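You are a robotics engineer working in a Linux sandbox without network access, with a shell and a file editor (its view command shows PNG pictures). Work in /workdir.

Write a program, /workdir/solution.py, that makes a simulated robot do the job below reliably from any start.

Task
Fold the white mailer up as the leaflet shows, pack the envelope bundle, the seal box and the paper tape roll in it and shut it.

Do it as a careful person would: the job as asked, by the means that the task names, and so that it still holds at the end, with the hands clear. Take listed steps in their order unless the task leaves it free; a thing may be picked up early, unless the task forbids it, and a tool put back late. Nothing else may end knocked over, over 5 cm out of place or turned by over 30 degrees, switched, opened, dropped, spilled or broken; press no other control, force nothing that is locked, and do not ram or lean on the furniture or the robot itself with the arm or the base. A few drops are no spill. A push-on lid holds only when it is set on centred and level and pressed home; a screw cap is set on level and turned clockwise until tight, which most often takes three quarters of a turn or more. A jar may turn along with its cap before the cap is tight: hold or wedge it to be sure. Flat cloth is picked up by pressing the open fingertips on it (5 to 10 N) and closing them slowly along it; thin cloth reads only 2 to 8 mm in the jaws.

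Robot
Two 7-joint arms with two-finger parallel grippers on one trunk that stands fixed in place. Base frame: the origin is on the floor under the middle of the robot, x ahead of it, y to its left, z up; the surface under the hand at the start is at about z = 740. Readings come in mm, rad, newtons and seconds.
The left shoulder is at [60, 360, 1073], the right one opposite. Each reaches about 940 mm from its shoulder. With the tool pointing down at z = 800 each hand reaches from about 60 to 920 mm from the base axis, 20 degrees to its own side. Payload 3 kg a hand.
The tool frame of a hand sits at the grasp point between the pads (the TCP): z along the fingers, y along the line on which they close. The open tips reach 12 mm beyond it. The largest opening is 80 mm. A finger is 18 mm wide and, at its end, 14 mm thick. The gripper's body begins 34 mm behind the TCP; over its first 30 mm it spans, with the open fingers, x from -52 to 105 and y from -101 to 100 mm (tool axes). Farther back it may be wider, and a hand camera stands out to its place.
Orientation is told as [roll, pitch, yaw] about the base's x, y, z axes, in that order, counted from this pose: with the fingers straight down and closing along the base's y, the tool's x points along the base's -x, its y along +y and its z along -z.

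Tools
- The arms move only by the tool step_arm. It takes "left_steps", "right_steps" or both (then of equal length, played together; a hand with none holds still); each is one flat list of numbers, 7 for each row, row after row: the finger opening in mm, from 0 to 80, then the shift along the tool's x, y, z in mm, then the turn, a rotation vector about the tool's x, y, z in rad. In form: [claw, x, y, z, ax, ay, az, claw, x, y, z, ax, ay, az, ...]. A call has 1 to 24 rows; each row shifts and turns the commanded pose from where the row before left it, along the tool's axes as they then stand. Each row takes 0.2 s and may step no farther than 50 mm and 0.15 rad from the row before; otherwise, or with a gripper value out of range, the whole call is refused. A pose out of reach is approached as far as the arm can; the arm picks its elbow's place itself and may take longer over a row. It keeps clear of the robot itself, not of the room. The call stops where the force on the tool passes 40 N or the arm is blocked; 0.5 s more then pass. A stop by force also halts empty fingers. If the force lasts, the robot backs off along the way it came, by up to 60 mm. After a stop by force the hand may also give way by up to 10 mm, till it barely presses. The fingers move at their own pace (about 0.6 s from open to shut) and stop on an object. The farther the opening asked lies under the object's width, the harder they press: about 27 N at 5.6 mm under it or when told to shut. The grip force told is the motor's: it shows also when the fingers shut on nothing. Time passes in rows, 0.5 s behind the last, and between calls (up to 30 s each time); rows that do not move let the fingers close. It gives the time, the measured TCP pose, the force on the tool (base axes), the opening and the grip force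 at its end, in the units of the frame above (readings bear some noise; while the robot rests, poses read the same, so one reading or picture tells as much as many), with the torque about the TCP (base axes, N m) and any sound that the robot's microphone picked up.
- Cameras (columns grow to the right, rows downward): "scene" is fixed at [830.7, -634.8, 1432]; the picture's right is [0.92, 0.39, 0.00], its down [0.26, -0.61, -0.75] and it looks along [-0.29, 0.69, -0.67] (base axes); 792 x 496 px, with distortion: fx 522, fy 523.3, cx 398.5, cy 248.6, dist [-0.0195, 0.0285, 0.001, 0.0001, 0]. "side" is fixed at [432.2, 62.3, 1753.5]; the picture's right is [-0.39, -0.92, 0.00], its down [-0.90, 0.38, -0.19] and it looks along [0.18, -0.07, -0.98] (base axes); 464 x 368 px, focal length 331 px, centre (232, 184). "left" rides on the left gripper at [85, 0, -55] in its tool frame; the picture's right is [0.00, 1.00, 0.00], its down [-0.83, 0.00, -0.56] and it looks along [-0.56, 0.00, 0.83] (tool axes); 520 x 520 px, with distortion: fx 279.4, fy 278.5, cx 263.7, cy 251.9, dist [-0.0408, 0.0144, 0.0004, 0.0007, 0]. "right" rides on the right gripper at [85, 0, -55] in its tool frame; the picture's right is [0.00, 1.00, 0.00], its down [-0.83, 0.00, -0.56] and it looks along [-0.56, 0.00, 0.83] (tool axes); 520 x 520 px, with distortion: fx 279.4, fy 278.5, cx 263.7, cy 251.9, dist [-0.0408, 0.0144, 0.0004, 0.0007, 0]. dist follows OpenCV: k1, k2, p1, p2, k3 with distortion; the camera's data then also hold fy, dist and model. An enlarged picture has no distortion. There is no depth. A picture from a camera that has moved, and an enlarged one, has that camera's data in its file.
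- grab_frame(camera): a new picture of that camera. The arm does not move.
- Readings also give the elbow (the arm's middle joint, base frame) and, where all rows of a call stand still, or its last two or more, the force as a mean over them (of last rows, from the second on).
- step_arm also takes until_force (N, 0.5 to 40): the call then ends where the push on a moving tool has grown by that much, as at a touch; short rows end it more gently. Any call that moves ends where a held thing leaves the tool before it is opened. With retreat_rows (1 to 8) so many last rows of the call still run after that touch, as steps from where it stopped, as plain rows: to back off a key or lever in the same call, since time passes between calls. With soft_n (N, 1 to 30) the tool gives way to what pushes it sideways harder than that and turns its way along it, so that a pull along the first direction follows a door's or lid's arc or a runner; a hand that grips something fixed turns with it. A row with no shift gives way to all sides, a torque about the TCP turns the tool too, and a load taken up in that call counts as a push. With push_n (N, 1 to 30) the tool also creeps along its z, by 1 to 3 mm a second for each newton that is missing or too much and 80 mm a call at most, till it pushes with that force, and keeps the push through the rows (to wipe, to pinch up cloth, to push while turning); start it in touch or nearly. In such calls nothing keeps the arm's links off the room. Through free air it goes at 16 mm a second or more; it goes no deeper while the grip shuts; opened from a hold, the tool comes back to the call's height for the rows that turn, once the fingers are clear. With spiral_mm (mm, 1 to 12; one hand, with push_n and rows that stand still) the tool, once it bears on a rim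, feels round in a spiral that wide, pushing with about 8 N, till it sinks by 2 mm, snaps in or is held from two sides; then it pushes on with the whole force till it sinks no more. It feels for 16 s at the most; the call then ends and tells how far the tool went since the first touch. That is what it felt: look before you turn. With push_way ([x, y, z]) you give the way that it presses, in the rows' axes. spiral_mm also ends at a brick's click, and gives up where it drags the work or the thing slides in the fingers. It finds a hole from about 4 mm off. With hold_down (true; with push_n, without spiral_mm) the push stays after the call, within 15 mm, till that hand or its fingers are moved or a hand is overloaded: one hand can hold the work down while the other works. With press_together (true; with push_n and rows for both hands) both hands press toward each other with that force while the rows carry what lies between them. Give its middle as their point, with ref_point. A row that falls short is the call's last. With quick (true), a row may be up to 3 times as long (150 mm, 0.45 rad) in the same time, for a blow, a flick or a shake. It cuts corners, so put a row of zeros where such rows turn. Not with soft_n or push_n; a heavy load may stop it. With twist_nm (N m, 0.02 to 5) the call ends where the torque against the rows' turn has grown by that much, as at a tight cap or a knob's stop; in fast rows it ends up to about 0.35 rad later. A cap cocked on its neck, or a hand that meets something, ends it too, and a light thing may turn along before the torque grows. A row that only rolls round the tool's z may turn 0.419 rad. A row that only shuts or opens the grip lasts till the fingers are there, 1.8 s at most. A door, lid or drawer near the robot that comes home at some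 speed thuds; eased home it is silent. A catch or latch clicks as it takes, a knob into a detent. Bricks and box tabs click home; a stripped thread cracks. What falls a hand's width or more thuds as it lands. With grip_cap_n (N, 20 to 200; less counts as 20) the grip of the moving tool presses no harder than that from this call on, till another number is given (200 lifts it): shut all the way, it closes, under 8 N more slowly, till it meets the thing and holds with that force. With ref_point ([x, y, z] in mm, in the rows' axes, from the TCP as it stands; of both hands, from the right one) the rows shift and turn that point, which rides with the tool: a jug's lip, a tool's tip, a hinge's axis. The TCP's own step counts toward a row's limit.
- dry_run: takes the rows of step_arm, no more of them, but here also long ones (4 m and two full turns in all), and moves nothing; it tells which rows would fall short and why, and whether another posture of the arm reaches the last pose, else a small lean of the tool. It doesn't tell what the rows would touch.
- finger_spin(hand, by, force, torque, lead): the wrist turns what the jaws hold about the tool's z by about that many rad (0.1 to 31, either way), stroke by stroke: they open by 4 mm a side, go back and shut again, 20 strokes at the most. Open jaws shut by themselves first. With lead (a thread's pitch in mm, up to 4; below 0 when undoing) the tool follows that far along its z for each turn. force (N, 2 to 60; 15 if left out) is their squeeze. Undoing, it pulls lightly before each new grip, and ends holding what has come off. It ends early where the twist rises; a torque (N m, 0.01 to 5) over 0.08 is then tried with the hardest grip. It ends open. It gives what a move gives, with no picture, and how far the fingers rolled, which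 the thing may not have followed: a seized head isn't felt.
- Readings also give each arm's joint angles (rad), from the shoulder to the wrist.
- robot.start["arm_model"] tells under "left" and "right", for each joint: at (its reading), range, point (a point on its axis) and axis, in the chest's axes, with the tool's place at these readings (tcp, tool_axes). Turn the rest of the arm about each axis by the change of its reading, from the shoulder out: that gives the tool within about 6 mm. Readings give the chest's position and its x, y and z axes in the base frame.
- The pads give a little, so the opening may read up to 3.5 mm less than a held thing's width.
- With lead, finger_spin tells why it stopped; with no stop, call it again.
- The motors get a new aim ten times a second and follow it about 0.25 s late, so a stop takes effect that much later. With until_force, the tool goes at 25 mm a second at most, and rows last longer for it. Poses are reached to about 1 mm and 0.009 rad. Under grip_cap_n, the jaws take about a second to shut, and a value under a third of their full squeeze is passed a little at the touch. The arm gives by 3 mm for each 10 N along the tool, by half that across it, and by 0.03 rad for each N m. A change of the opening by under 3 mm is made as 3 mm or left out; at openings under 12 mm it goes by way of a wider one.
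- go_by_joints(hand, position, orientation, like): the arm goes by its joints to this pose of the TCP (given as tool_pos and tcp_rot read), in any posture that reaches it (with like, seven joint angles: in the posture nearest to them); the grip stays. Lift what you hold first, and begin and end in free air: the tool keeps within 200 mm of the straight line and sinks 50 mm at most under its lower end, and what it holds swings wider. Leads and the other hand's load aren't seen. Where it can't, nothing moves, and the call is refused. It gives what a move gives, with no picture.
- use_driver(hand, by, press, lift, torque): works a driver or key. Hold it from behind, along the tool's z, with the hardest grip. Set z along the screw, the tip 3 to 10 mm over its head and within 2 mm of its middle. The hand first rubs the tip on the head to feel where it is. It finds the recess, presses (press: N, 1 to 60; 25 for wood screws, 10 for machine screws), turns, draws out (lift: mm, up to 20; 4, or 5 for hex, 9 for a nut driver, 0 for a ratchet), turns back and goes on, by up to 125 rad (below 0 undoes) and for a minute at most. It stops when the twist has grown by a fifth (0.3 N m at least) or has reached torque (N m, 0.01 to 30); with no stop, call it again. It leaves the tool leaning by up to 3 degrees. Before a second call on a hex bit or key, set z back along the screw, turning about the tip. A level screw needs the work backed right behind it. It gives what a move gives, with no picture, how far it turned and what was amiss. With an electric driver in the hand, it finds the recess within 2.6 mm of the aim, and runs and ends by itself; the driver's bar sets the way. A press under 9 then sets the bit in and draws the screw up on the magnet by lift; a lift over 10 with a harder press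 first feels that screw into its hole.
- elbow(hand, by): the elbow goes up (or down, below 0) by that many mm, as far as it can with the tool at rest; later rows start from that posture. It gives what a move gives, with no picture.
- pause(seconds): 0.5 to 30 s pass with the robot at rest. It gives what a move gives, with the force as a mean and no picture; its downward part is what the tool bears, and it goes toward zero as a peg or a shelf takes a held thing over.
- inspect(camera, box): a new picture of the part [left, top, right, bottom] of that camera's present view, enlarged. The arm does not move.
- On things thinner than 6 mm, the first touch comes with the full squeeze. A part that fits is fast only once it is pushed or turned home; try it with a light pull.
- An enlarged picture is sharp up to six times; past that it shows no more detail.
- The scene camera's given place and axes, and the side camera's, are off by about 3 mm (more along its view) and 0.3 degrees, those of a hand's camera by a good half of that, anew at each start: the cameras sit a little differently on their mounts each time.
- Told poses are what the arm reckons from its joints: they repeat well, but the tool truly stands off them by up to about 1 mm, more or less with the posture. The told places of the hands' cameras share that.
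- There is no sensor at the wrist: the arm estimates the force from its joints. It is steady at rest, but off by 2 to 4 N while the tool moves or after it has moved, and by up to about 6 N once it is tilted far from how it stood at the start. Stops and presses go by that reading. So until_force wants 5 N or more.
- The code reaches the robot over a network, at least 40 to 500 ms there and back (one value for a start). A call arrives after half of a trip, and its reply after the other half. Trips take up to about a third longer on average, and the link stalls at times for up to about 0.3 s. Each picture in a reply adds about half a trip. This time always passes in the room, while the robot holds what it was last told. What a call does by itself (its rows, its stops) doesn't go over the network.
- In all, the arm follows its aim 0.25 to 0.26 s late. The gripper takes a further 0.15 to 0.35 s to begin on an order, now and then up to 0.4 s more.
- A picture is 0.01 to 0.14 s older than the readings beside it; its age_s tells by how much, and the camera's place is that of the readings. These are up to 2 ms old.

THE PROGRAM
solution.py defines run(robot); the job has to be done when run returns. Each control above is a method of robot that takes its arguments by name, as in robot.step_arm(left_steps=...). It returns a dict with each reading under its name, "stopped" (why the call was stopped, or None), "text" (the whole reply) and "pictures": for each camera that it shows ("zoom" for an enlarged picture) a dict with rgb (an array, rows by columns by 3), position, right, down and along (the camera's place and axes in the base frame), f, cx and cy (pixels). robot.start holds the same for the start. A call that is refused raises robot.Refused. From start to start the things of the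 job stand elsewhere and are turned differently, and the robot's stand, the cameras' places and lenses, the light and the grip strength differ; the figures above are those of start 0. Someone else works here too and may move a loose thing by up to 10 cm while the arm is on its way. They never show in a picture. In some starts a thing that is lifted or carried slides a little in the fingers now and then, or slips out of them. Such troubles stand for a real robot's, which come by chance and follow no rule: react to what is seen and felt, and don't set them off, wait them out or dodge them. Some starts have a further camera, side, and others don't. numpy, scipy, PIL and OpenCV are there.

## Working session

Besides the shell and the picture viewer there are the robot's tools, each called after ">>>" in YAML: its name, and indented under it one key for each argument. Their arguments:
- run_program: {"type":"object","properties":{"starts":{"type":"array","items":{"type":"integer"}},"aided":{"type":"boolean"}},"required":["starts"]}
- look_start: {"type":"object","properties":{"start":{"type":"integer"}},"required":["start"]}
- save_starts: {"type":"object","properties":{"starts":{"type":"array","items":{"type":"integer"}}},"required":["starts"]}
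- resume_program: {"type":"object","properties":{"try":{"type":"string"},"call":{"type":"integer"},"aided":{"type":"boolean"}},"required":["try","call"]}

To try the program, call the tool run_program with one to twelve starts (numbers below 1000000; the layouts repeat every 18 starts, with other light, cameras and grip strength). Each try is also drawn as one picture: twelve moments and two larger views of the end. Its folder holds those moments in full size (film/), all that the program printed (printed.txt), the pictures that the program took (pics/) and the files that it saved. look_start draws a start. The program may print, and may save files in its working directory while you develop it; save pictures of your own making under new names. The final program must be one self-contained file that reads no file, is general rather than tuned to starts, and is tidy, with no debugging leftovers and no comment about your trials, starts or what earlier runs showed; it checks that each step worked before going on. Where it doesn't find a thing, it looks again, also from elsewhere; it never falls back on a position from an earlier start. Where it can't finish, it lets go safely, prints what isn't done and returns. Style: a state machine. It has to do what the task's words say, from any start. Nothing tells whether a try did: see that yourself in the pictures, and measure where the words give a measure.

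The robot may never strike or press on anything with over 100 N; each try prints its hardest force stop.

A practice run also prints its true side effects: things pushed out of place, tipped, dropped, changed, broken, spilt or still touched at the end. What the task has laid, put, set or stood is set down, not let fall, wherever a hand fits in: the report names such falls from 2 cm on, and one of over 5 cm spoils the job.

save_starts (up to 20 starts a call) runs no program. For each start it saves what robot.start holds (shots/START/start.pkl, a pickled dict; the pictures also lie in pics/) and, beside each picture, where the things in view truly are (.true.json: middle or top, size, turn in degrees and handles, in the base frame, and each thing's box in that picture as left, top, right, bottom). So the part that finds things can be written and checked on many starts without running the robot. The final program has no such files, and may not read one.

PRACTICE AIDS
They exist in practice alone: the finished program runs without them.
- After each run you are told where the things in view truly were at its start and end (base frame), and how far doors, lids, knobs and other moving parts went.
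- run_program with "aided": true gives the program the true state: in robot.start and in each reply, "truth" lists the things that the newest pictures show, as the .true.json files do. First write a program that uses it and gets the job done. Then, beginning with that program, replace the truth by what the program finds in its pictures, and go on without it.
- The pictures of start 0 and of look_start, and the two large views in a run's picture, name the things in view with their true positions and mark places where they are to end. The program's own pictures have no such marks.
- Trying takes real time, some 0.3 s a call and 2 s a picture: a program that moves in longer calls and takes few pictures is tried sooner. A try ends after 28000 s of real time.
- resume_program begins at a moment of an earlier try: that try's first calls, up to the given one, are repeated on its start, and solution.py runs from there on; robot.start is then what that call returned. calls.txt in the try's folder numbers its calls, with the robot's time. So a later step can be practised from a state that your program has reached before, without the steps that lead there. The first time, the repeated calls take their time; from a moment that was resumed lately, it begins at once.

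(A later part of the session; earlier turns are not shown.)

```bash
cd /workdir && cat src/c_eyes.py
```

```text
# ---------------------------------------------------------------- seeing

CAMERA = vec(85, 0, -55)                                    # the hand camera's place and axes in the tool frame
CAMERA_AXES = np.array([[0, 1, 0], [-cos(34), 0, -sin(34)], [-sin(34), 0, cos(34)]]).T
CELL = 2.0                                                  # the map of the table: its cell size and corner
MAP_CORNER = vec(200, -720)
MAP_POINTS = np.stack([*np.meshgrid(np.arange(200, 1000, CELL), np.arange(-720, 600, CELL), indexing='ij'),
                       np.full((400, 660), TABLE)], -1)
SURE, LIKELY, STILL_THERE = 0.65, 0.5, 0.42                 # shares of the mailer's edges that have to be found


def dot(a, b):
    return np.sum(a * b, -1)


def ramp(value, zero, one):
    return np.clip((value - zero) / (one - zero), 0, 1)


def map_at(chart, points):
    cells = np.round((points[..., :2] - MAP_CORNER) / CELL).astype(int)
    return chart[np.clip(cells[..., 0], 0, chart.shape[0] - 1), np.clip(cells[..., 1], 0, chart.shape[1] - 1)]


def map_of(outlines):
    """The cells of the map that these outlines cover."""
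    chart = np.zeros(MAP_POINTS.shape[:2], np.uint8)
    for outline in outlines:
        cv2.fillPoly(chart, [np.round((outline[:, :2] - MAP_CORNER) / CELL)[:, ::-1].astype(np.int32)], 1)
    return chart > 0


def distance_to(chart):
    return cv2.distanceTransform((~chart).astype(np.uint8), cv2.DIST_L2, 5).clip(0, 500) * CELL


def hand_boxes(opening, own):
    """Boxes round the parts of a hand (tool frame); a hand's own camera only sees its fingers and palm."""
    half = opening / 2
    boxes = [((-13, half - 3, -12), (13, half + 20, 15)), ((-13, half - 3, -38), (13, half + 30, -6))]
    boxes += [((x0, -y1, z0), (x1, -y0, z1)) for (x0, y0, z0), (x1, y1, z1) in boxes] + [((-24, -105, -60), (24, 105, -30))]
    if not own:
        boxes += [((-36, -105, -116), (36, 105, -50)), ((-56, -26, -90), (112, 26, -44)), ((-60, -60, -330), (60, 60, -110))]
    return np.array(boxes)


class View:
    """A picture from a hand's camera, with its colours counted in multiples of the table's green."""

    def __init__(self, picture, hand, hands, green):
        self.picture, self.hand, self.hands = picture, hand, hands
        self.colours = (cv2.GaussianBlur(picture['rgb'].astype(np.float32), (0, 0), 0.7) + 6) / (green + 6).astype(np.float32)
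        self.mount(np.zeros(6))

    def mount(self, error):
        """Correct the camera's told place by its mounting error: a shift (mm) and a turn (degrees) in tool axes."""
        R = self.hands[self.hand].R
        told = np.column_stack([self.picture[name] for name in ('right', 'down', 'along')])
        self.eye, self.axes = self.picture['position'] + R @ error[:3], rot(R @ error[3:], 1) @ told

    def pixels(self, points):
        local, picture = (points - self.eye) @ self.axes, self.picture
        x, y = (local[..., i] / np.maximum(local[..., 2], 1) for i in (0, 1))
        k1, k2, p1, p2, k3 = picture.get('dist', np.zeros(5))
        r2 = np.minimum(x * x + y * y, 4)
        gain = 1 + r2 * (k1 + r2 * (k2 + r2 * k3))
        x, y = x * gain + 2 * p1 * x * y + p2 * (r2 + 2 * x * x), y * gain + p1 * (r2 + 2 * y * y) + 2 * p2 * x * y
        return picture['cx'] + picture['f'] * x, picture['cy'] + picture.get('fy', picture['f']) * y

    def sample(self, points):
        """The colours at a two-dimensional array of points."""
        x, y = (np.float32(part - 0.5) for part in self.pixels(points))
        return cv2.remap(self.colours, x, y, cv2.INTER_LINEAR, borderMode=cv2.BORDER_REPLICATE)

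    def shows(self, points):
        """Which points lie in the picture with no hand in front of them."""
        x, y = self.pixels(points)
        rows, columns = self.colours.shape[:2]
        clear = (x > 3) & (x < columns - 3) & (y > 3) & (y < rows - 3)
        for hand, pose in self.hands.items():
            start, rays = (self.eye - pose.p) @ pose.R, (points - self.eye) @ pose.R + 1e-9
            for low, high in hand_boxes(pose.opening, hand == self.hand):
                a, b = (low - start) / rays, (high - start) / rays
                enter, leave = np.minimum(a, b).max(-1), np.maximum(a, b).min(-1)
                clear &= (enter > leave) | (enter > 1) | (leave < 0)
        return clear

    def on_plane(self, points, height=TABLE):
        """Where the rays through these points meet a level plane."""
        rays = points - self.eye
        return self.eye + rays * ((height - self.eye[2]) / np.minimum(rays[..., 2:], -1e-3))


def tint(colours):
    """Red and blue against green, as logarithms: the table has (0, 0) in any light."""
    logs = np.log(colours)
    return logs[..., 0] - logs[..., 1], logs[..., 2] - logs[..., 1]


def greenness(colours):
    return ramp(np.hypot(*tint(colours)), 0.2, 0.1) * ramp(colours[..., 1], 0.25, 0.4)


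def whiteness(colours):
    red, blue = tint(colours)
    return ramp(np.hypot(red - 0.27, blue - 0.13), 0.16, 0.08) * ramp(colours[..., 1], 0.6, 0.9)


def table_green(rgb):
    red, green, blue = rgb.reshape(-1, 3).T.astype(float)
    greenish = (green > 1.17 * red) & (green > 1.02 * blue) & (green > 45)
    return np.median(rgb.reshape(-1, 3)[greenish], 0) if greenish.mean() > 0.03 else None


# Found edges of one view: the numbers of their samples, and in the camera's axes the normals of the planes of sight
# in which they lie. `lift` says which face of the card makes the edge. `hits` and `tried` count the samples found
# and looked for, with those that fall on one spot of the picture counted once.
Edges = namedtuple('Edges', 'view samples planes lift hits tried')


def find_edges(view, mailer, bare, reach):
    """Look within `reach` of the model for its outline against the bare table and for brown cuts against white."""
    place, outward, normal = mailer.edges()
    rays = unit(place - view.eye)
    across = unit(np.cross(rays, np.cross(outward, normal)))
    flanks = place + across * vec(3, -3)[:, None, None]
    on_card = np.isfinite(mailer.first_hit(view.eye, flanks))
    shown = view.shows(flanks).all(0) & (mailer.first_hit(view.eye, place + outward * 0.7) > 0.985)
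    on_table = ~on_card & map_at(bare, view.on_plane(flanks))
    cuts = np.flatnonzero(shown & ~on_table.any(0) & EDGE_CUT & (dot(outward, rays) < -0.35))
    flank, outline = np.nonzero(on_table & shown)
    samples = np.concatenate([outline, cuts])
    if not len(samples):
        return Edges(view, samples, np.zeros((0, 3)), np.zeros(0), 0, 0)
    across = across[samples] * np.concatenate([1 - 2 * flank, np.ones(len(cuts))])[:, None]
    is_outline = np.arange(len(samples)) < len(outline)
    lift = is_outline * np.sign(dot(normal[samples], across)) * CARD / 2
    middle = place[samples] + normal[samples] * lift[:, None]

    step, wide = 0.5, 5
    offsets = np.arange(-round(reach / step) - wide - 1, round(reach / step) + wide + 2) * step
    colours = view.sample(middle[:, None] + across[:, None] * offsets[:, None])

    def beside(values, by):
        return values[:, wide + by:values.shape[1] - wide + by]

    pale, blue = colours[..., 0] - colours[..., 1], colours[..., 2]
    contrast = np.interp(beside(colours[..., 1], -wide), (0.7, 1.3), (0.07, 0.14))      # card in the shade has less
    falling = (beside(pale, -2) - beside(pale, 2)) / contrast * beside(greenness(colours), wide)
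    valley = (1 - beside(blue, 0) / np.minimum(beside(blue, -wide), beside(blue, wide))) / 0.14
    strength = np.where(is_outline[:, None], falling, valley)
    best = 1 + np.argmax(strength[:, 1:-1], 1)
    before, peak, after = (strength[np.arange(len(best)), best + by] for by in (-1, 0, 1))
    found = (peak > 1) & (peak >= before) & (peak >= after)
    offset = offsets[wide + best] + step / 2 * (after - before) / np.maximum(2 * peak - before - after, 1e-6)
    sight = unit(middle + across * offset[:, None] - view.eye)
    planes = unit(across - sight * dot(across, sight)[:, None]) @ view.axes
    spots = rays[samples] * np.linalg.norm(mailer.origin + EZ * 40 - view.eye)
    weights = 1 / np.maximum(0, 1 - cdist(spots, spots) / 6).sum(1)
    return Edges(view, samples[found], planes[found], lift[found], weights[found].sum(), weights.sum())


def edge_gaps(mailer, found):
    """How far (mm) the model's edges lie from the found ones."""
    place, _, normal = mailer.edges()
    return np.concatenate([dot((place[e.samples] + normal[e.samples] * e.lift[:, None] - e.view.eye) @ e.view.axes, e.planes)
                           for e in found])


def support(views, mailer, bare, reach=2.5):
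    """How well the pictures bear the model out: a score, and the share of its edges that are found."""
    found = [find_edges(view, mailer, bare, reach) for view in views]
    hits, tried = sum(e.hits for e in found), sum(e.tried for e in found)
    return 1.5 * hits - 0.5 * tried, hits / max(tried, 1)


def fit(views, mailer, bare, slack, reaches=(6, 3, 2)):
    """Refine the mailer's place and the folds named in `slack` (name -> likely error in degrees)."""
    def model(x):
        return Mailer(*x[:3], mailer.folds | dict(zip(slack, x[3:])))

    def errors(x, found, scale):
        gaps = edge_gaps(model(x), found)
        return np.concatenate([scale * np.sign(gaps) * np.sqrt(np.log1p((gaps / scale) ** 2)), (x - guess) / spread])

    guess = vec(*mailer.origin[:2], mailer.yaw, *[mailer.folds[name] for name in slack])
    spread, x = vec(30, 30, 15, *slack.values()), guess
    for reach in reaches:
        found = [find_edges(view, model(x), bare, reach) for view in views]
        x = least_squares(errors, x, args=(found, reach / 3), x_scale=spread, ftol=1e-4, max_nfev=12).x
    return model(x)


def best_of(views, mailers, bare):
    """The mailer that the pictures bear out best; the first one, if they show no difference."""
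    return mailers[np.argmax([support(views, mailer, bare)[0] + 3 * (i == 0) for i, mailer in enumerate(mailers)])]


def track(views, mailer, bare, before):
    """Measure the mailer. It should be about as given; `before` has the earlier angles of the folds just worked."""
    slack = {name: 15 if name in before else 2 for name, angle in mailer.folds.items() if name in before or abs(angle) > 2}
    expected, mailer = mailer.folds, fit(views, mailer, bare, slack, (10, 6, 3))
    if sum(abs(expected[name] - angle) > 30 for name, angle in before.items()) > 1:
        partly = [mailer.folded({name: angle + (expected[name] - angle) * share for name, angle in before.items()})
                  for share in np.linspace(0, 1, 41)]
        mailer = fit(views, best_of(views, [mailer, *partly], bare), bare, slack, (6, 3))
    for name, angle in before.items():
        lever = {'back wall': 220, 'lid': 160}.get(name, 130 if 'outer' in name else 60)
        angles = np.arange(min(angle - 6, expected[name] - 15), max(angle, expected[name]) + 20, np.degrees(4 / lever))
        mailer = best_of(views, [mailer] + [mailer.folded({name: angle}) for angle in angles], bare)
    return fit(views, mailer, bare, slack, (3, 2))


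def stamp(polygons, cell, half):
    image = np.zeros((2 * half + 1, 2 * half + 1), np.uint8)
    for polygon in polygons:
        cv2.fillPoly(image, [np.round((polygon[:, 1::-1] / cell + half) * 16).astype(np.int32)], 1, shift=4)
    return image


def ringed(shape, cells):
    """A pattern for matching: +1 on the shape, -1 on a ring round it."""
    wide = cv2.dilate(shape, cv2.getStructuringElement(cv2.MORPH_ELLIPSE, (2 * cells + 1, 2 * cells + 1)))
    return 2 * np.float32(shape) - wide


def level_grid(middle, cell, half):
    steps = np.arange(-half, half + 1) * cell
    return middle + np.stack([*np.meshgrid(steps, steps, indexing='ij'), np.zeros((len(steps), len(steps)))], -1)


def locate(views, mailer, radius, turns):
    """Search within `radius` of the mailer's supposed place, at each of `turns`, for white inside its edges
    and green outside them. The pictures are laid on level planes, each for the edges of that height;
    high edges sway, and count for less."""
    cell, half, free, layer = 4.0, 80, int(radius / 4), 12.0
    place, outward, _ = (part[::2] for part in mailer.edges())
    scores = np.zeros((len(turns), 2 * free + 1, 2 * free + 1), np.float32)
    for view in views:
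        outside = place + 8 * outward
        points = np.vstack([place - 6 * outward, outside[np.isinf(mailer.first_hit(view.eye, outside))]]) - mailer.origin
        levels = np.round(points[:, 2] / layer) * layer
        for level in np.unique(levels):
            grid = level_grid(mailer.origin + EZ * level, cell, half + free)
            colours = view.sample(grid)
            white = np.float32((whiteness(colours) - greenness(colours)) * view.shows(grid) / (1 + (level / 70) ** 2))
            for number in np.flatnonzero(levels == level):
                seen = white if number < len(place) else -2 * white
                for score, turn in zip(scores, turns):
                    row, column = (half + 0.5 + vec([cos(turn), -sin(turn)], [sin(turn), cos(turn)]) @ points[number, :2] / cell).astype(int)
                    score += seen[row:row + len(score), column:column + len(score)]
    turn, *shift = np.unravel_index(scores.argmax(), scores.shape)
    return mailer.at(Frame(*mailer.origin[:2] + (vec(*shift) - free) * cell, wrap(mailer.yaw + turns[turn])))


def likeness(thing, colours):
    red, blue = tint(colours)
    if thing.colour == 'red':
        return ramp(red, 0.5, 0.7) * ramp(blue, -0.3, -0.15)
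    if thing.colour == 'blue':
        return ramp(blue - red, 0.2, 0.35) * ramp(red, 0.15, 0.05)
    return ramp(red - blue, 0.3, 0.38) * ramp(red, 0.75, 0.65) * ramp(colours[..., 1], 0.35, 0.5)


def find_thing(view, thing, near, radius):
    """The frame of a thing that lies on the table within `radius` of `near`, and how well it matches (to 1)."""
    cell = 1.0 if radius < 50 else 2.0
    half, free = int(76 / cell), int(radius / cell)
    middle = vec(*near[:2], TABLE + thing.height)
    grid = level_grid(middle, cell, half + free)
    seen = np.float32(likeness(thing, view.sample(grid)) * view.shows(grid))
    yaws = np.arange(0, 180, 2 if cell == 1 else 10) if thing.colour != 'blue' else [0]
    matches = []
    for yaw in yaws:
        top, mark = (vec(*outline) @ rot(EZ, yaw)[:, :2].T for outline in (thing.outline, thing.mark))
        foot = view.on_plane(top + middle - EZ * thing.height, middle[2]) - middle
        shape = stamp([cv2.convexHull(np.float32(np.vstack([top, foot])[:, :2]))[:, 0]], cell, half)
        pattern = ringed(shape, int(6 / cell)) - 2 * stamp([mark], cell, half)
        matches.append(cv2.matchTemplate(seen, pattern, cv2.TM_CCORR) / np.sum(pattern > 0))
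    matches = np.array(matches)
    weights = np.maximum(matches - matches.max() + 0.02, 0)
    turn, row, column = np.nonzero(weights)
    peak = np.unravel_index(matches.argmax(), matches.shape)
    offsets = np.column_stack([(row - peak[1]) * cell, (column - peak[2]) * cell, wrap(2 * (np.take(yaws, turn) - yaws[peak[0]])) / 2])
    mean = np.average(offsets, 0, weights[turn, row, column] * (np.abs(offsets) < 15).all(1))
    x, y = middle[:2] + (vec(*peak[1:]) - free) * cell + mean[:2]
    return Frame(x, y, yaws[peak[0]] + mean[2]), matches.max()


def spot_thing(views, thing, near, radius):
    """The best find in these views, or None."""
    finds = []
    for view in views:
        place, match = find_thing(view, thing, near, radius)
        if match > 0.2:
            finds.append(find_thing(view, thing, place.origin, 20))
    place, match = max(finds, key=lambda find: find[1], default=(None, 0))
    return place if match > 0.58 else None


def lies_in(view, thing, mailer, base):
    """Does a third of the thing's coloured top show in the open mailer, about `base` over the table?"""
    u, v = np.meshgrid(np.arange(-72, 73), np.arange(-46, 47))
    colours = view.sample(mailer.place(np.stack([u, v, np.full(u.shape, base + thing.height)], -1)))
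    top, mark = (cv2.contourArea(np.float32(outline)) for outline in (thing.outline, thing.mark))
    return likeness(thing, colours).sum() > (top - mark) / 3


class Eyes:
    """Takes the hands' pictures and knows how their cameras are mounted."""

    def __init__(self, arms):
        self.arms = arms
        self.errors = {hand: np.zeros(6) for hand in HANDS}
        self.green = {hand: vec(88, 117, 98) for hand in HANDS}

    @staticmethod
    def viewpoint(target, heading, slant, distance):
        """From `distance` off toward `heading`, `slant` from straight above, with the target clear of the fingers."""
        R = attitude(heading, min(slant - 20, 20))
        eye = target + distance * vec(sin(slant) * cos(heading), sin(slant) * sin(heading), cos(slant))
        return Pose(eye - R @ CAMERA, R, 80)

    def snap(self, hand, points=None):
        """A picture, enlarged round `points` if there are any."""
        if points is None:
            picture = self.arms.call('grab_frame', camera=hand)['pictures'][hand]
        else:
            pose, lens = self.arms.measured(hand), self.arms.robot.start['pictures'][hand]
            local = ((points - pose.p) @ pose.R - CAMERA) @ CAMERA_AXES
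            pixels = local[:, :2] / np.maximum(local[:, 2:], 1) * lens['f'] + (lens['cx'], lens['cy'])
            size = vec(*lens['rgb'].shape[1::-1])
            corners = np.clip(pixels.min(0) - 30, 0, size - 90), np.clip(pixels.max(0) + 30, 90, size)
            picture = self.arms.call('inspect', camera=hand, box=[int(c) for c in np.concatenate(corners)])['pictures']['zoom']
        green = table_green(picture['rgb'])
        self.green[hand] = self.green[hand] if green is None else green
        view = View(picture, hand, {name: self.arms.measured(name) for name in HANDS}, self.green[hand])
        view.mount(self.errors[hand])
        return view

    def calibrate(self, views, blank, bare):
        """Views of the flat blank from several headings show how each camera sits on its hand."""
        def gaps(x, found):
            self.errors = dict(zip(HANDS, x[3:].reshape(2, 6)))
            for view in views:
                view.mount(self.errors[view.hand])
            return np.concatenate([edge_gaps(blank.at(Frame(*x[:3])), found), x[3:] / np.tile(np.repeat([4, 0.4], 3), 2)])

        x = vec(*blank.origin[:2], blank.yaw, *self.errors['left'], *self.errors['right'])
        for reach in (6, 3, 2):
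            found = [find_edges(view, blank.at(Frame(*x[:3])), bare, reach) for view in views]
            x = least_squares(gaps, x, args=(found,), loss='soft_l1', f_scale=0.6, ftol=1e-5).x
            gaps(x, found)
        return blank.at(Frame(*x[:3]))
```

```bash
cd /workdir && cat src/d_ops.py
```

```text
# ---------------------------------------------------------------- hand work on the mailer
# Poses are given in the mailer's frame: origin in the middle of its floor, v toward the lid.
# Headings: FRONT and BACK are -v and +v; a side is +1 or -1 along u.

FRONT, BACK = -90, 90
LEAD = (-HALF, 0, TIP)      # the fingertips' lower edge that faces away from the camera
HEEL = (HALF, 0, TIP)       # the one on the camera's side


def side_heading(side):
    return 0 if side > 0 else 180


def in_corner(box, corner, gap, z=0.0):
    """Shut fingertips in the inside corner between an ear and a side."""
    R = attitude(180)
    clear = [HALF * abs(axis @ R[:, 0]) + FINGER * abs(axis @ R[:, 1]) + gap for axis in box.R.T[:2]]
    return Pose(box.place((corner[0] * (EAR_TIP + clear[0]), corner[1] * (SIDE_HALF + clear[1]), z + TIP)), R, 0)


def about_pivot(pivot, yaw):
    return Frame(*(pivot - rot(EZ, yaw) @ PIVOT)[:2], yaw)


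def slide_way(box, goal, step, turn):
    """The blank goes straight to where it has room, and turns there."""
    start, end, by = box.place(PIVOT), goal.place(PIVOT), wrap(goal.yaw - box.yaw)
    return ([about_pivot(pivot, box.yaw) for pivot in np.linspace(start, end, 2 + int(np.linalg.norm(end - start) / step))]
            + [about_pivot(end, box.yaw + angle) for angle in np.linspace(0, by, 2 + int(abs(by) / turn))])


def floor_hold(box, v, heading, lean):
    return box.pose((0, v, CARD + 4), attitude(heading, lean), 80, HEEL)


def side_hold(box, side):
    return box.pose((side * 180, 0, CARD + 4), attitude(side_heading(side), 18), 70, HEEL)


def wall_pinch(box, grip, opening, wall=89.0, over=0.0):
    """Astride the front wall at `grip`, a pair of u and the hand's lean away from the middle."""
    u, lean = grip
    tilt = rot(EX, 90 - wall)
    point = vec(u, -HALF_DEPTH, CARD / 2) + tilt @ vec(0, 0, 45 + over)
    return box.pose(point, tilt @ attitude(side_heading(u), lean), opening)


def end_grip(side):
    return side * 54, 20


def middle_grip(side):
    return side * 40, -12


def flap_push(box, u, way, length, angle, lean, lap=0.0, deep=11.0):
    """Behind a flap that is hinged on the floor's front (way -1) or back (+1) edge and stands at `angle`."""
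    R = attitude(way * BACK, lean)
    along, outer = vec(0, way * cos(angle), sin(angle)), vec(0, way * sin(angle), -cos(angle))
    edge = vec(u, way * HALF_DEPTH, 0) + CARD / 2 * (EZ + outer) + (length - lap) * along
    return box.pose(edge + deep * (R[:, 2] if angle + lean < 90 else -along), R, 6, LEAD)


def side_push(box, side, u, v, z, opening, roll=0.0, pad=False):
    """The inner finger's lower edge (its pad's, with `pad`) at this place, the jaws closing along u."""
    part = (0, side * (opening / 2 + (0 if pad else FINGER)), TIP)
    return box.pose((side * u, v, z), attitude(FRONT, 0, -side * roll), opening, part)


def astride(box, side, z, opening, roll=1.5):
    return box.pose((side * 80.2, -9, z), attitude(FRONT, 0, -side * roll), opening)


def ear_push(box, side, u, v, z, yaw, lean):
    return box.pose((side * u, v, z), attitude(FRONT + side * yaw, lean), 80, (0, side * (40 + FINGER / 2), TIP))


def on_tuck(lid, tuck, reach, off=0.0):
    """v and z of a point `reach` along the tuck and `off` outside it; the lid's angle counts from upright."""
    return (vec(HALF_DEPTH, BACK_HEIGHT + CARD / 2) + LID * vec(-sin(lid), cos(lid))
            + reach * vec(-sin(lid + tuck), cos(lid + tuck)) + off * vec(cos(lid + tuck), sin(lid + tuck)))


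def lid_grip(box, side, place, roll, opening, ahead=0.0, tip=0.0):
    """The hand rolled toward the front; `place` is where its point `ahead` of the jaws' middle goes."""
    return box.pose((0, *place), attitude(side_heading(side), 0, side * roll), opening, (0, side * ahead, tip))


def on_lid(box, side, lid, roll, opening):
    return lid_grip(box, side, on_tuck(lid, 0, -33, CARD / 2), roll, opening, -opening / 2, TIP)


# The way down of lid and tuck between the jaws: their two angles, the hand's roll and the slack of the jaws.
LID_WAY = [(12, 110, -15, 12), (25, 119, -5, 0), (55, 117, 20, 0), (66, 111, 20, 0)]

# The way of the inner fingertip round an ear's crease: u, v, z, yaw and lean of the hand.
FRONT_EAR_WAY = [(112, -84, 36, 0, 0), (113, -62, 36, 0, 0), (112, -46, 36, 0, 0), (108, -33, 36, 0, 0),
                 (99, -24, 36, 0, 0), (86, -20, 36, 0, 0), (72, -20, 36, 0, 0), (61, -24, 36, 0, 0),
                 (56, -27, 36, 0, 0)]
BACK_EAR_WAY = [(124, 84, 35, 62, 37), (121, 70, 35, 60, 37), (118, 57, 37, 50, 35), (116, 44, 37, 35, 35),
                (110, 31, 38, 18, 34), (99, 22, 39, 5, 32), (84, 18, 39, 0, 31), (68, 19, 39, 0, 30),
                (58, 25, 39, 0, 30), (54, 28, 39, 0, 30)]


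class Folder:
    """The movements that fold the mailer. Each is told where the mailer lies."""

    def __init__(self, arms, confirm):
        self.arms = arms
        self.confirm = confirm      # checks with the hands that have come close that the mailer is still there

    def feel_table(self, hand, pose):
        """`pose` has the fingertips on the nominal table; returns how much higher the real one is."""
        self.arms.move(hand, pose.shifted(EZ * 6), step=20)
        touched = self.arms.touch(hand, -EZ, 14)
        if touched is None or abs(touched.p[2] - pose.p[2]) > 5:
            raise Trouble('the table is not where it should be')
        return touched.p[2] - pose.p[2]

    # Sliding the flat blank: a fingertip in each of two opposite inside corners of its outline.

    def slide(self, box, goal, corners):
        arms = self.arms
        arms.travel({hand: in_corner(box, corners[hand], 7, 25) for hand in HANDS}, 120)
        self.confirm(box, HANDS)
        level = {hand: self.feel_table(hand, in_corner(box, corners[hand], 7)) + 0.5 for hand in HANDS}

        def both(frames, gap, up=0.0):
            return {hand: [in_corner(f, corners[hand], gap, level[hand] + up) for f in frames] for hand in HANDS}

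        arms.together(both([box], 7))
        arms.together(both([box], 0.8), step=2)
        arms.together(both(slide_way(box, goal, 8, 3), 0.8))
        arms.together(both([goal], 5), step=3)
        arms.together(both([goal], 5, 40))

    # A flat flap is started by friction: a fingertip presses on its cut edge and carries it up a little.

    def start_flap(self, hand, at, length, lap, top):
        """`at(distance from the hinge, height)` gives the pose. Leaves the fingertip on the table, before the edge."""
        level = self.feel_table(hand, at(length + 9, 0)) + 0.2

        def arc(angle, lap):
            return at((length - lap) * cos(angle), level + (length - lap) * sin(angle))

        self.arms.move(hand, arc(0, -9), arc(0, lap(0)), step=4)
        self.arms.move(hand, *[arc(angle, lap(angle)) for angle in np.linspace(0, top, 13)[1:]])
        self.arms.move(hand, arc(top, -12), arc(top / 2, -16), arc(2, -14), step=15)
        return level

    def come_to(self, box, holder, hold, hand, pose, height):
        self.arms.travel({holder: hold.shifted(EZ * 25), hand: pose}, height)
        self.confirm(box, HANDS)
        self.arms.move(holder, hold, step=15)

    def start_lid(self, box, holder, hand, firmer):
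        def at(distance, height):
            return box.pose((0, HALF_DEPTH + distance, height), attitude(BACK), 30, LEAD)

        self.come_to(box, holder, floor_hold(box, -10, FRONT, 0), hand, at(LID_CHAIN + 9, 25), 120)
        self.arms.press(holder)
        self.start_flap(hand, at, LID_CHAIN, lambda angle: 6 + firmer, 32)
        self.arms.lift_off(holder)

    def start_front(self, box, holder, hand, side, firmer):
        def at(distance, height):
            return box.pose((side * 36, -HALF_DEPTH - distance, height), attitude(FRONT), 6, LEAD)

        self.come_to(box, holder, floor_hold(box, 32, BACK, 12), hand, at(FRONT_HEIGHT + 9, 25), 120)
        self.arms.press(holder)
        self.start_flap(hand, at, FRONT_HEIGHT, lambda angle: 5.5 + firmer, 45)
        self.arms.lift_off(holder)

    def raise_back(self, box, holder, hand, side):
        """Carry the lid over by its tuck, then crease the back wall far beyond upright so that it stays up."""
        arms, u = self.arms, side * 30

        def tuck(angle):
            lean, lap = np.interp(angle, (25, 70), (0, 38)), np.interp(angle, (3, 25, 60), (4, 3.5, 2))
            return flap_push(box, u, 1, LID_CHAIN, angle, lean, lap, 10)

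        def wall(angle):
            return flap_push(box, u, 1, BACK_HEIGHT, angle, np.interp(angle, (92, 130), (38, 28)))

        def behind(v, z, lean=38):
            return box.pose((u, v, z), attitude(BACK, lean), 6, LEAD)

        outside = behind(HALF_DEPTH + LID_CHAIN + 11, 0, 0)
        self.come_to(box, holder, side_hold(box, side), hand, outside.shifted(EZ * 25), 120)
        level = self.feel_table(hand, outside) + 0.5
        arms.press(holder)
        arms.move(hand, outside.shifted(EZ * level), behind(HALF_DEPTH + LID_CHAIN - 4, level, 0), step=4)
        arms.move(hand, *map(tuck, np.linspace(4, 135, 46)))
        arms.wait(2)
        arms.move(hand, *map(tuck, np.linspace(130, 62, 10)), behind(150, 58), behind(85, 55))
        arms.move(hand, wall(92), step=8)
        arms.move(hand, *map(wall, np.linspace(95, 135, 8)), *map(wall, np.linspace(137, 156, 12)))
        arms.wait(12)
        arms.move(hand, *map(wall, np.linspace(150, 92, 8)), behind(130, 55), behind(200, 70, 20))
        arms.lift_off(holder)

    def raise_front(self, box, holder, hand, side):
        arms, u = self.arms, side * 36

        def wall(angle):
            lean = np.interp(angle, (40, 90, 130), (0, 22, 33))
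            return flap_push(box, u, -1, FRONT_HEIGHT, angle, lean, np.interp(angle, (16, 55), (4, 0)))

        outside = box.pose((u, -HALF_DEPTH - FRONT_HEIGHT - 11, 0), attitude(FRONT), 6, LEAD)
        self.come_to(box, holder, side_hold(box, side), hand, outside.shifted(EZ * 25), 250)
        level = self.feel_table(hand, outside) + 0.5
        arms.press(holder)
        arms.move(hand, outside.shifted(EZ * level), wall(16), step=4)
        arms.move(hand, *map(wall, np.linspace(19, 135, 27)), *map(wall, np.linspace(137, 146, 8)))
        arms.wait(12)
        arms.move(hand, *map(wall, np.linspace(140, 65, 8)))
        arms.lift_off(holder)

    def pinch_front(self, box, hand, grip):
        """Hold the mailer by its front wall. The hand's body also keeps the lid from nodding forward."""
        arms = self.arms
        arms.travel({hand: wall_pinch(box, grip, 50, 76, 50)})
        self.confirm(box, [hand])
        arms.move(hand, wall_pinch(box, grip, 50, 76), wall_pinch(box, grip, 20), step=15, turn=0.06)
        arms.grip(hand, 0)
        if not 1 < arms.measured(hand).opening < 5:
            raise Trouble('the front wall is not between the fingers')

    def let_go_front(self, hand, grip):
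        held, plain = self.arms.aim[hand], wall_pinch(Frame(0, 0, 0), grip, 0)
        turn = held.R @ plain.R.T
        box = Frame(*(held.p - turn @ plain.p)[:2], bearing(turn[:, 0]))
        self.arms.grip(hand, 50)
        self.arms.move(hand, wall_pinch(box, grip, 50, 76), wall_pinch(box, grip, 50, 76, 50), turn=0.08)

    def carry(self, box, goal, hand, grip):
        frames = [box.toward(goal, share) for share in np.linspace(0, 1, 20)]
        self.arms.move(hand, *[wall_pinch(f, grip, 0).shifted(EZ * 2) for f in frames], wall_pinch(goal, grip, 0))

    def fold_ear(self, box, hand, side, way):
        """Crease an ear far inward, so that it springs back to a right angle."""
        poses = [ear_push(box, side, *point) for point in way]
        if way is BACK_EAR_WAY:
            approach = [ear_push(box, side, 165, v, *way[0][2:]) for v in (20, way[0][1])]
        else:
            approach = [poses[0].shifted(EZ * 45)]
        self.arms.travel({hand: approach[0]}, 130)
        self.arms.move(hand, *approach, poses[0], step=20)
        self.arms.move(hand, *poses, step=9, turn=0.12)
        self.arms.wait(3)
        self.arms.move(hand, *poses[:3:-1], poses[4].shifted(box.R @ vec(0, -12 * (way is BACK_EAR_WAY), 45)), step=14)

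    def start_side(self, box, hand, side, firmer):
        def at(distance, height):
            return side_push(box, side, HALF_LENGTH + distance, -34, height, 0)

        self.arms.travel({hand: at(SIDE_CHAIN + 9, 25)}, 130)
        return self.start_flap(hand, at, SIDE_CHAIN, lambda angle: 5 + firmer + angle / 9, 38)

    def roll_side(self, box, hand, side, level):
        """Carry the side up by its tab and over the ears, until both its walls lie between the jaws."""
        arms = self.arms

        def at(u, z, opening=0, roll=0.0, pad=False):
            return side_push(box, side, u, -9, z, opening, roll, pad)

        def rising(angle):
            radius = np.interp(angle, (0, 90), (132, 126))
            return at(HALF_LENGTH + radius * cos(angle), max(level, radius * sin(angle) - 9), np.interp(angle, (64, 90), (0, 80)))

        def over(angle):
            radius = np.interp(angle, (90, 180), (53, 50))
            u = np.interp(angle, (90, 180), (84, 77)) + radius * cos(angle)
            return at(u, 65 + radius * sin(angle), 80, np.interp(angle, (110, 170), (0, 15)))

        arms.travel({hand: at(231, 25)}, 130)
        arms.move(hand, at(231, level + 0.5), step=10)
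        arms.move(hand, at(216, level + 0.5), step=4)
        arms.move(hand, *map(rising, [*range(4, 64, 4), *range(64, 91, 2)]))
        arms.move(hand, *map(over, range(95, 166, 5)))
        arms.move(hand, self.inner_wall(box, side, 178, 80), step=4)
        arms.move(hand, *[self.inner_wall(box, side, 180, opening) for opening in (72, 64, 56)],
                  *[self.inner_wall(box, side, angle) for angle in range(180, 271, 5)])

    def straddle_side(self, box, hand, side):
        """Come down over a side that stands but is not locked."""
        self.arms.travel({hand: astride(box, side, 105, 60)}, 130)
        self.arms.move(hand, astride(box, side, 46, 60), step=15)

    def lock_side(self, box, hand, side):
        """Squeeze the double wall and press its rim with the palm till the tab clicks into its slot; says if it did."""
        arms, clicks = self.arms, self.arms.clicks

        def go(roll, *stations):
            arms.move(hand, *[astride(box, side, z, opening, roll) for z, opening in stations], step=3)

        for z in (46, 49, 52):
            go(1.5, (z, 13), (z, 6), (z, 6))
            if arms.measured(hand).opening < 12:
                break
        if 7.3 < arms.measured(hand).opening < 12:
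            go(1.5, (z, 12))
            for roll in (1.5, 3.5, 0, 1.5):
                # Under the palm, the squeeze slides the tab over the floor to its slot.
                go(roll, (35, 12), (28.5, 12), *[(28.5, 6)] * 3)
                go(roll, (25.5, 6), *[(25.5, 12)] * 3)
                if arms.clicks > clicks:
                    break
            go(1.5, (38, 12))
        arms.grip(hand, 60)
        arms.move(hand, astride(box, side, 105, 60).shifted(-11 * box.R[:, 1]))
        return arms.clicks > clicks

    @staticmethod
    def inner_wall(box, side, angle, opening=None):
        """The inner finger on the inner wall, which points at `angle`; the outer one on the outer wall."""
        radius = np.interp(angle, (235, 270), (39, 30))     # rising, the finger helps the tab over the floor
        u = INNER + radius * cos(angle) - CARD / 2 * abs(sin(angle))
        z = RIM + radius * sin(angle) + CARD / 2 * abs(cos(angle))
        roll = np.interp(angle, (180, 235), (15, 0))
        return side_push(box, side, u, -9, z, opening or (85.2 - u) / cos(roll), roll, True)

    def fold_wing(self, box, hand, side):
        """From the side: sweep the wing round with one finger and squeeze it flat against the lid."""
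        arms, R = self.arms, attitude(side_heading(side), 70)

        def at(u, v, opening, pad=True):
            return box.pose((side * u, v, 122), R, opening, (-HALF, side * (opening / 2 + (0 if pad else FINGER)), TIP))

        def on_wing(angle):
            radius = 38 if angle < 90 else np.interp(angle, (90, 168), (24.5, 28))
            u = WING_HINGE + radius * cos(angle) + CARD / 2 * sin(angle)
            v = 51 - radius * sin(angle) + CARD / 2 * cos(angle)
            return at(u, v, 34 if angle < 90 else np.interp(angle, (90, 115, 150), (60.5, 54.5, 53)) - v, angle >= 90)

        outside = at(150, 68, 34, False)
        arms.travel({hand: outside}, 150)
        arms.move(hand, on_wing(-22), step=15)
        arms.move(hand, *map(on_wing, range(-12, 169, 6)), on_wing(168))
        arms.wait(3)
        arms.move(hand, *map(on_wing, range(156, 100, -12)), at(66, 22, 45), at(110, 22, 45), step=15)

    # The tuck and the lid are worked with the jaws closing along v and the camera away from the holder.

    def hold_rim(self, box, hand, side):
        """Two fingertips on the outer edge of a finished side, clear of the lid's way."""
        pose = box.pose((side * 78, 0, RIM + CARD / 2 + 7), attitude(side_heading(side), 40), 60, LEAD)
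        self.arms.travel({hand: pose.shifted(EZ * 25)}, 130)
        self.confirm(box, [hand])
        self.arms.move(hand, pose, step=15)
        self.arms.press(hand, 14)

    def bend_tuck(self, box, hand, side, lid):
        """Pinch the tuck and tip it forward."""
        def pinched(lid, tuck, opening, reach=36.0):
            return lid_grip(box, side, on_tuck(lid, tuck, reach), lid + tuck, opening)

        arms = self.arms
        arms.travel({hand: pinched(lid, 0, 70, 80)}, 260)
        arms.move(hand, pinched(lid, 0, 70), step=20)
        arms.grip(hand, 0)
        if not 1 < arms.measured(hand).opening < 5:
            raise Trouble('the tuck is not between the fingers')
        arms.move(hand, *[pinched(lid + (-47 - lid) * share, 107 * share, 0) for share in np.linspace(0, 1, 20)])
        arms.wait(4)
        arms.move(hand, *[pinched(-47 + 47 * share, 107 - 47 * share, 0) for share in np.linspace(0, 1, 10)])
        arms.move(hand, *[pinched(0, 60, 70)] * 3, pinched(0, 60, 70, 90))

    def shut_lid(self, box, hand, side, lid, tuck):
        """Press the tuck round with one finger, take tuck and lid between the jaws and lead them down."""
        arms = self.arms

        def vee(lid, tuck, roll, slack):
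            point = on_tuck(lid, tuck, 33, CARD / 2)
            span = ((vec(HALF_DEPTH, RIM) - point) @ vec(cos(lid), sin(lid)) + CARD / 2) / cos(lid - roll)
            opening = np.clip(span + slack, 0, 80)
            return lid_grip(box, side, point, roll, opening, opening / 2, TIP)

        roll = np.interp(lid, (0, 25, 55), (-25, -5, 20))
        stations = [(lid, tuck - 20, roll, 80), (lid, 90, roll, 40)] + [(max(lid, to), *rest) for to, *rest in LID_WAY if to > lid - 12]
        arms.travel({hand: vee(lid, tuck - 35, roll, 80).shifted(EZ * 20)}, 250)
        arms.move(hand, vee(*stations[0]), step=15)
        for start, end in zip(stations, stations[1:]):
            arms.move(hand, *[vee(*station) for station in np.linspace(start, end, 9)[1:]])
        arms.move(hand, *[on_lid(box, side, *station) for station in np.linspace((66, 20, 45), (69, 0, 60), 12)])
        self.press_lid(box, hand, side, 70)

    def press_lid(self, box, hand, side, lid):
        """With one fingertip, from this angle till it lies between the rims."""
        self.arms.move(hand, *[on_lid(box, side, angle, 0, 60) for angle in np.linspace(lid, 92, 12)])
        self.arms.wait(3)
        self.arms.move(hand, on_lid(box, side, 92, 0, 60).shifted(EZ * 60), step=10)

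    def press_lid_home(self, box, hand, side):
        """Shut a lid whose tuck is in already."""
        self.arms.travel({hand: on_lid(box, side, 55, 0, 60)})
        self.press_lid(box, hand, side, 55)


# How a thing is held: `frame` lies at its middle with the jaws closing along u, `reach` ahead of the fingers' heels.
Grasp = namedtuple('Grasp', 'frame width reach')


def grasp_pose(frame, v, height, opening):
    """The fingers' heels at `v`, holding a thing whose bottom is `height` over the table."""
    return frame.pose((0, v, height + 7.5), attitude(FRONT, 8), opening, HEEL)


class Packer:
    """The movements that carry the small things."""

    def __init__(self, arms):
        self.arms = arms

    def hover(self, hand, grasp):
        self.arms.travel({hand: grasp_pose(grasp.frame, -grasp.reach, 55, 80)}, 120)

    def pick(self, hand, grasp):
        arms, opening = self.arms, min(80, grasp.width + 26)

        def at(height, opening):
            return grasp_pose(grasp.frame, -grasp.reach, height, opening)

        arms.move(hand, at(55, opening), at(20, opening), step=20)
        stop, _ = arms.play({hand: [at(0, opening)]}, step=5, until_force=9)
        if stop:
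            raise Trouble('a finger came down on something')
        arms.grip(hand, 0)
        arms.move(hand, at(28, 0), step=15)
        self.check(hand, grasp)

    def check(self, hand, grasp):
        if abs(self.arms.measured(hand).opening - grasp.width) > 6:
            raise Trouble('the jaws do not hold the thing')

    def lower(self, hand):
        """Straight down till the thing rests on something."""
        pose = self.arms.aim[hand]
        self.arms.play({hand: [pose.shifted(EZ * (TABLE + 20 - pose.p[2]))]}, step=5, until_force=9)

    def put_down(self, hand, grasp, frame):
        arms, opening = self.arms, min(80, grasp.width + 20)
        arms.travel({hand: grasp_pose(frame, -grasp.reach, 28, 0)}, 45)
        self.check(hand, grasp)
        arms.play({hand: [grasp_pose(frame, -grasp.reach, 0, 0)]}, step=5, until_force=9)
        arms.grip(hand, opening)
        arms.move(hand, grasp_pose(frame, -grasp.reach, 50, opening), step=25)

    def bring(self, hand, grasp, box, side):
        """Low over the table, wide round the wings, to the mailer's side."""
        arms = self.arms
        u, v, _ = box.local(arms.aim[hand].p)
        if v > -20 and side * u < 250:
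            arms.move(hand, arms.aim[hand].shifted(box.R[:, 0] * (side * 250 - u)), step=25)
        arms.travel({hand: grasp_pose(box, -22, 28, 0).shifted(box.R[:, 0] * side * 250)}, 45)
        arms.move(hand, grasp_pose(box, -22, 28, 0).shifted(box.R[:, 0] * side * 140), step=25)
        self.check(hand, grasp)

    def lay(self, hand, grasp, box, side, seat, height):
        """Over the rim well in front of the lid, and down onto what is packed so far, or till the palm meets the rims.
        A thing that comes to rest too high is taken back to the table."""
        arms, opening, v = self.arms, grasp.width + 10, seat - grasp.reach
        way = [grasp_pose(box, -22, z, 0).shifted(box.R[:, 0] * side * u) for u, z in ((135, 28), (125, 74), (0, 74))]
        arms.move(hand, *way, step=25)
        self.check(hand, grasp)
        laid = grasp_pose(box, v, max(height + 1, 15), 0)
        arms.play({hand: [grasp_pose(box, v - 3.5, 70, 0), laid]}, step=5, until_force=9)
        if arms.measured(hand).p[2] > laid.p[2] + 16:
            arms.move(hand, *way[::-1], step=25)
            self.put_down(hand, grasp, Frame(*box.place((side * 200, -10, 0))[:2], box.yaw))
            raise Trouble('the thing does not go into the mailer')
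        arms.grip(hand, opening)
        arms.move(hand, grasp_pose(box, v - 2, 45, opening), grasp_pose(box, -22, 85, opening), step=25)
```

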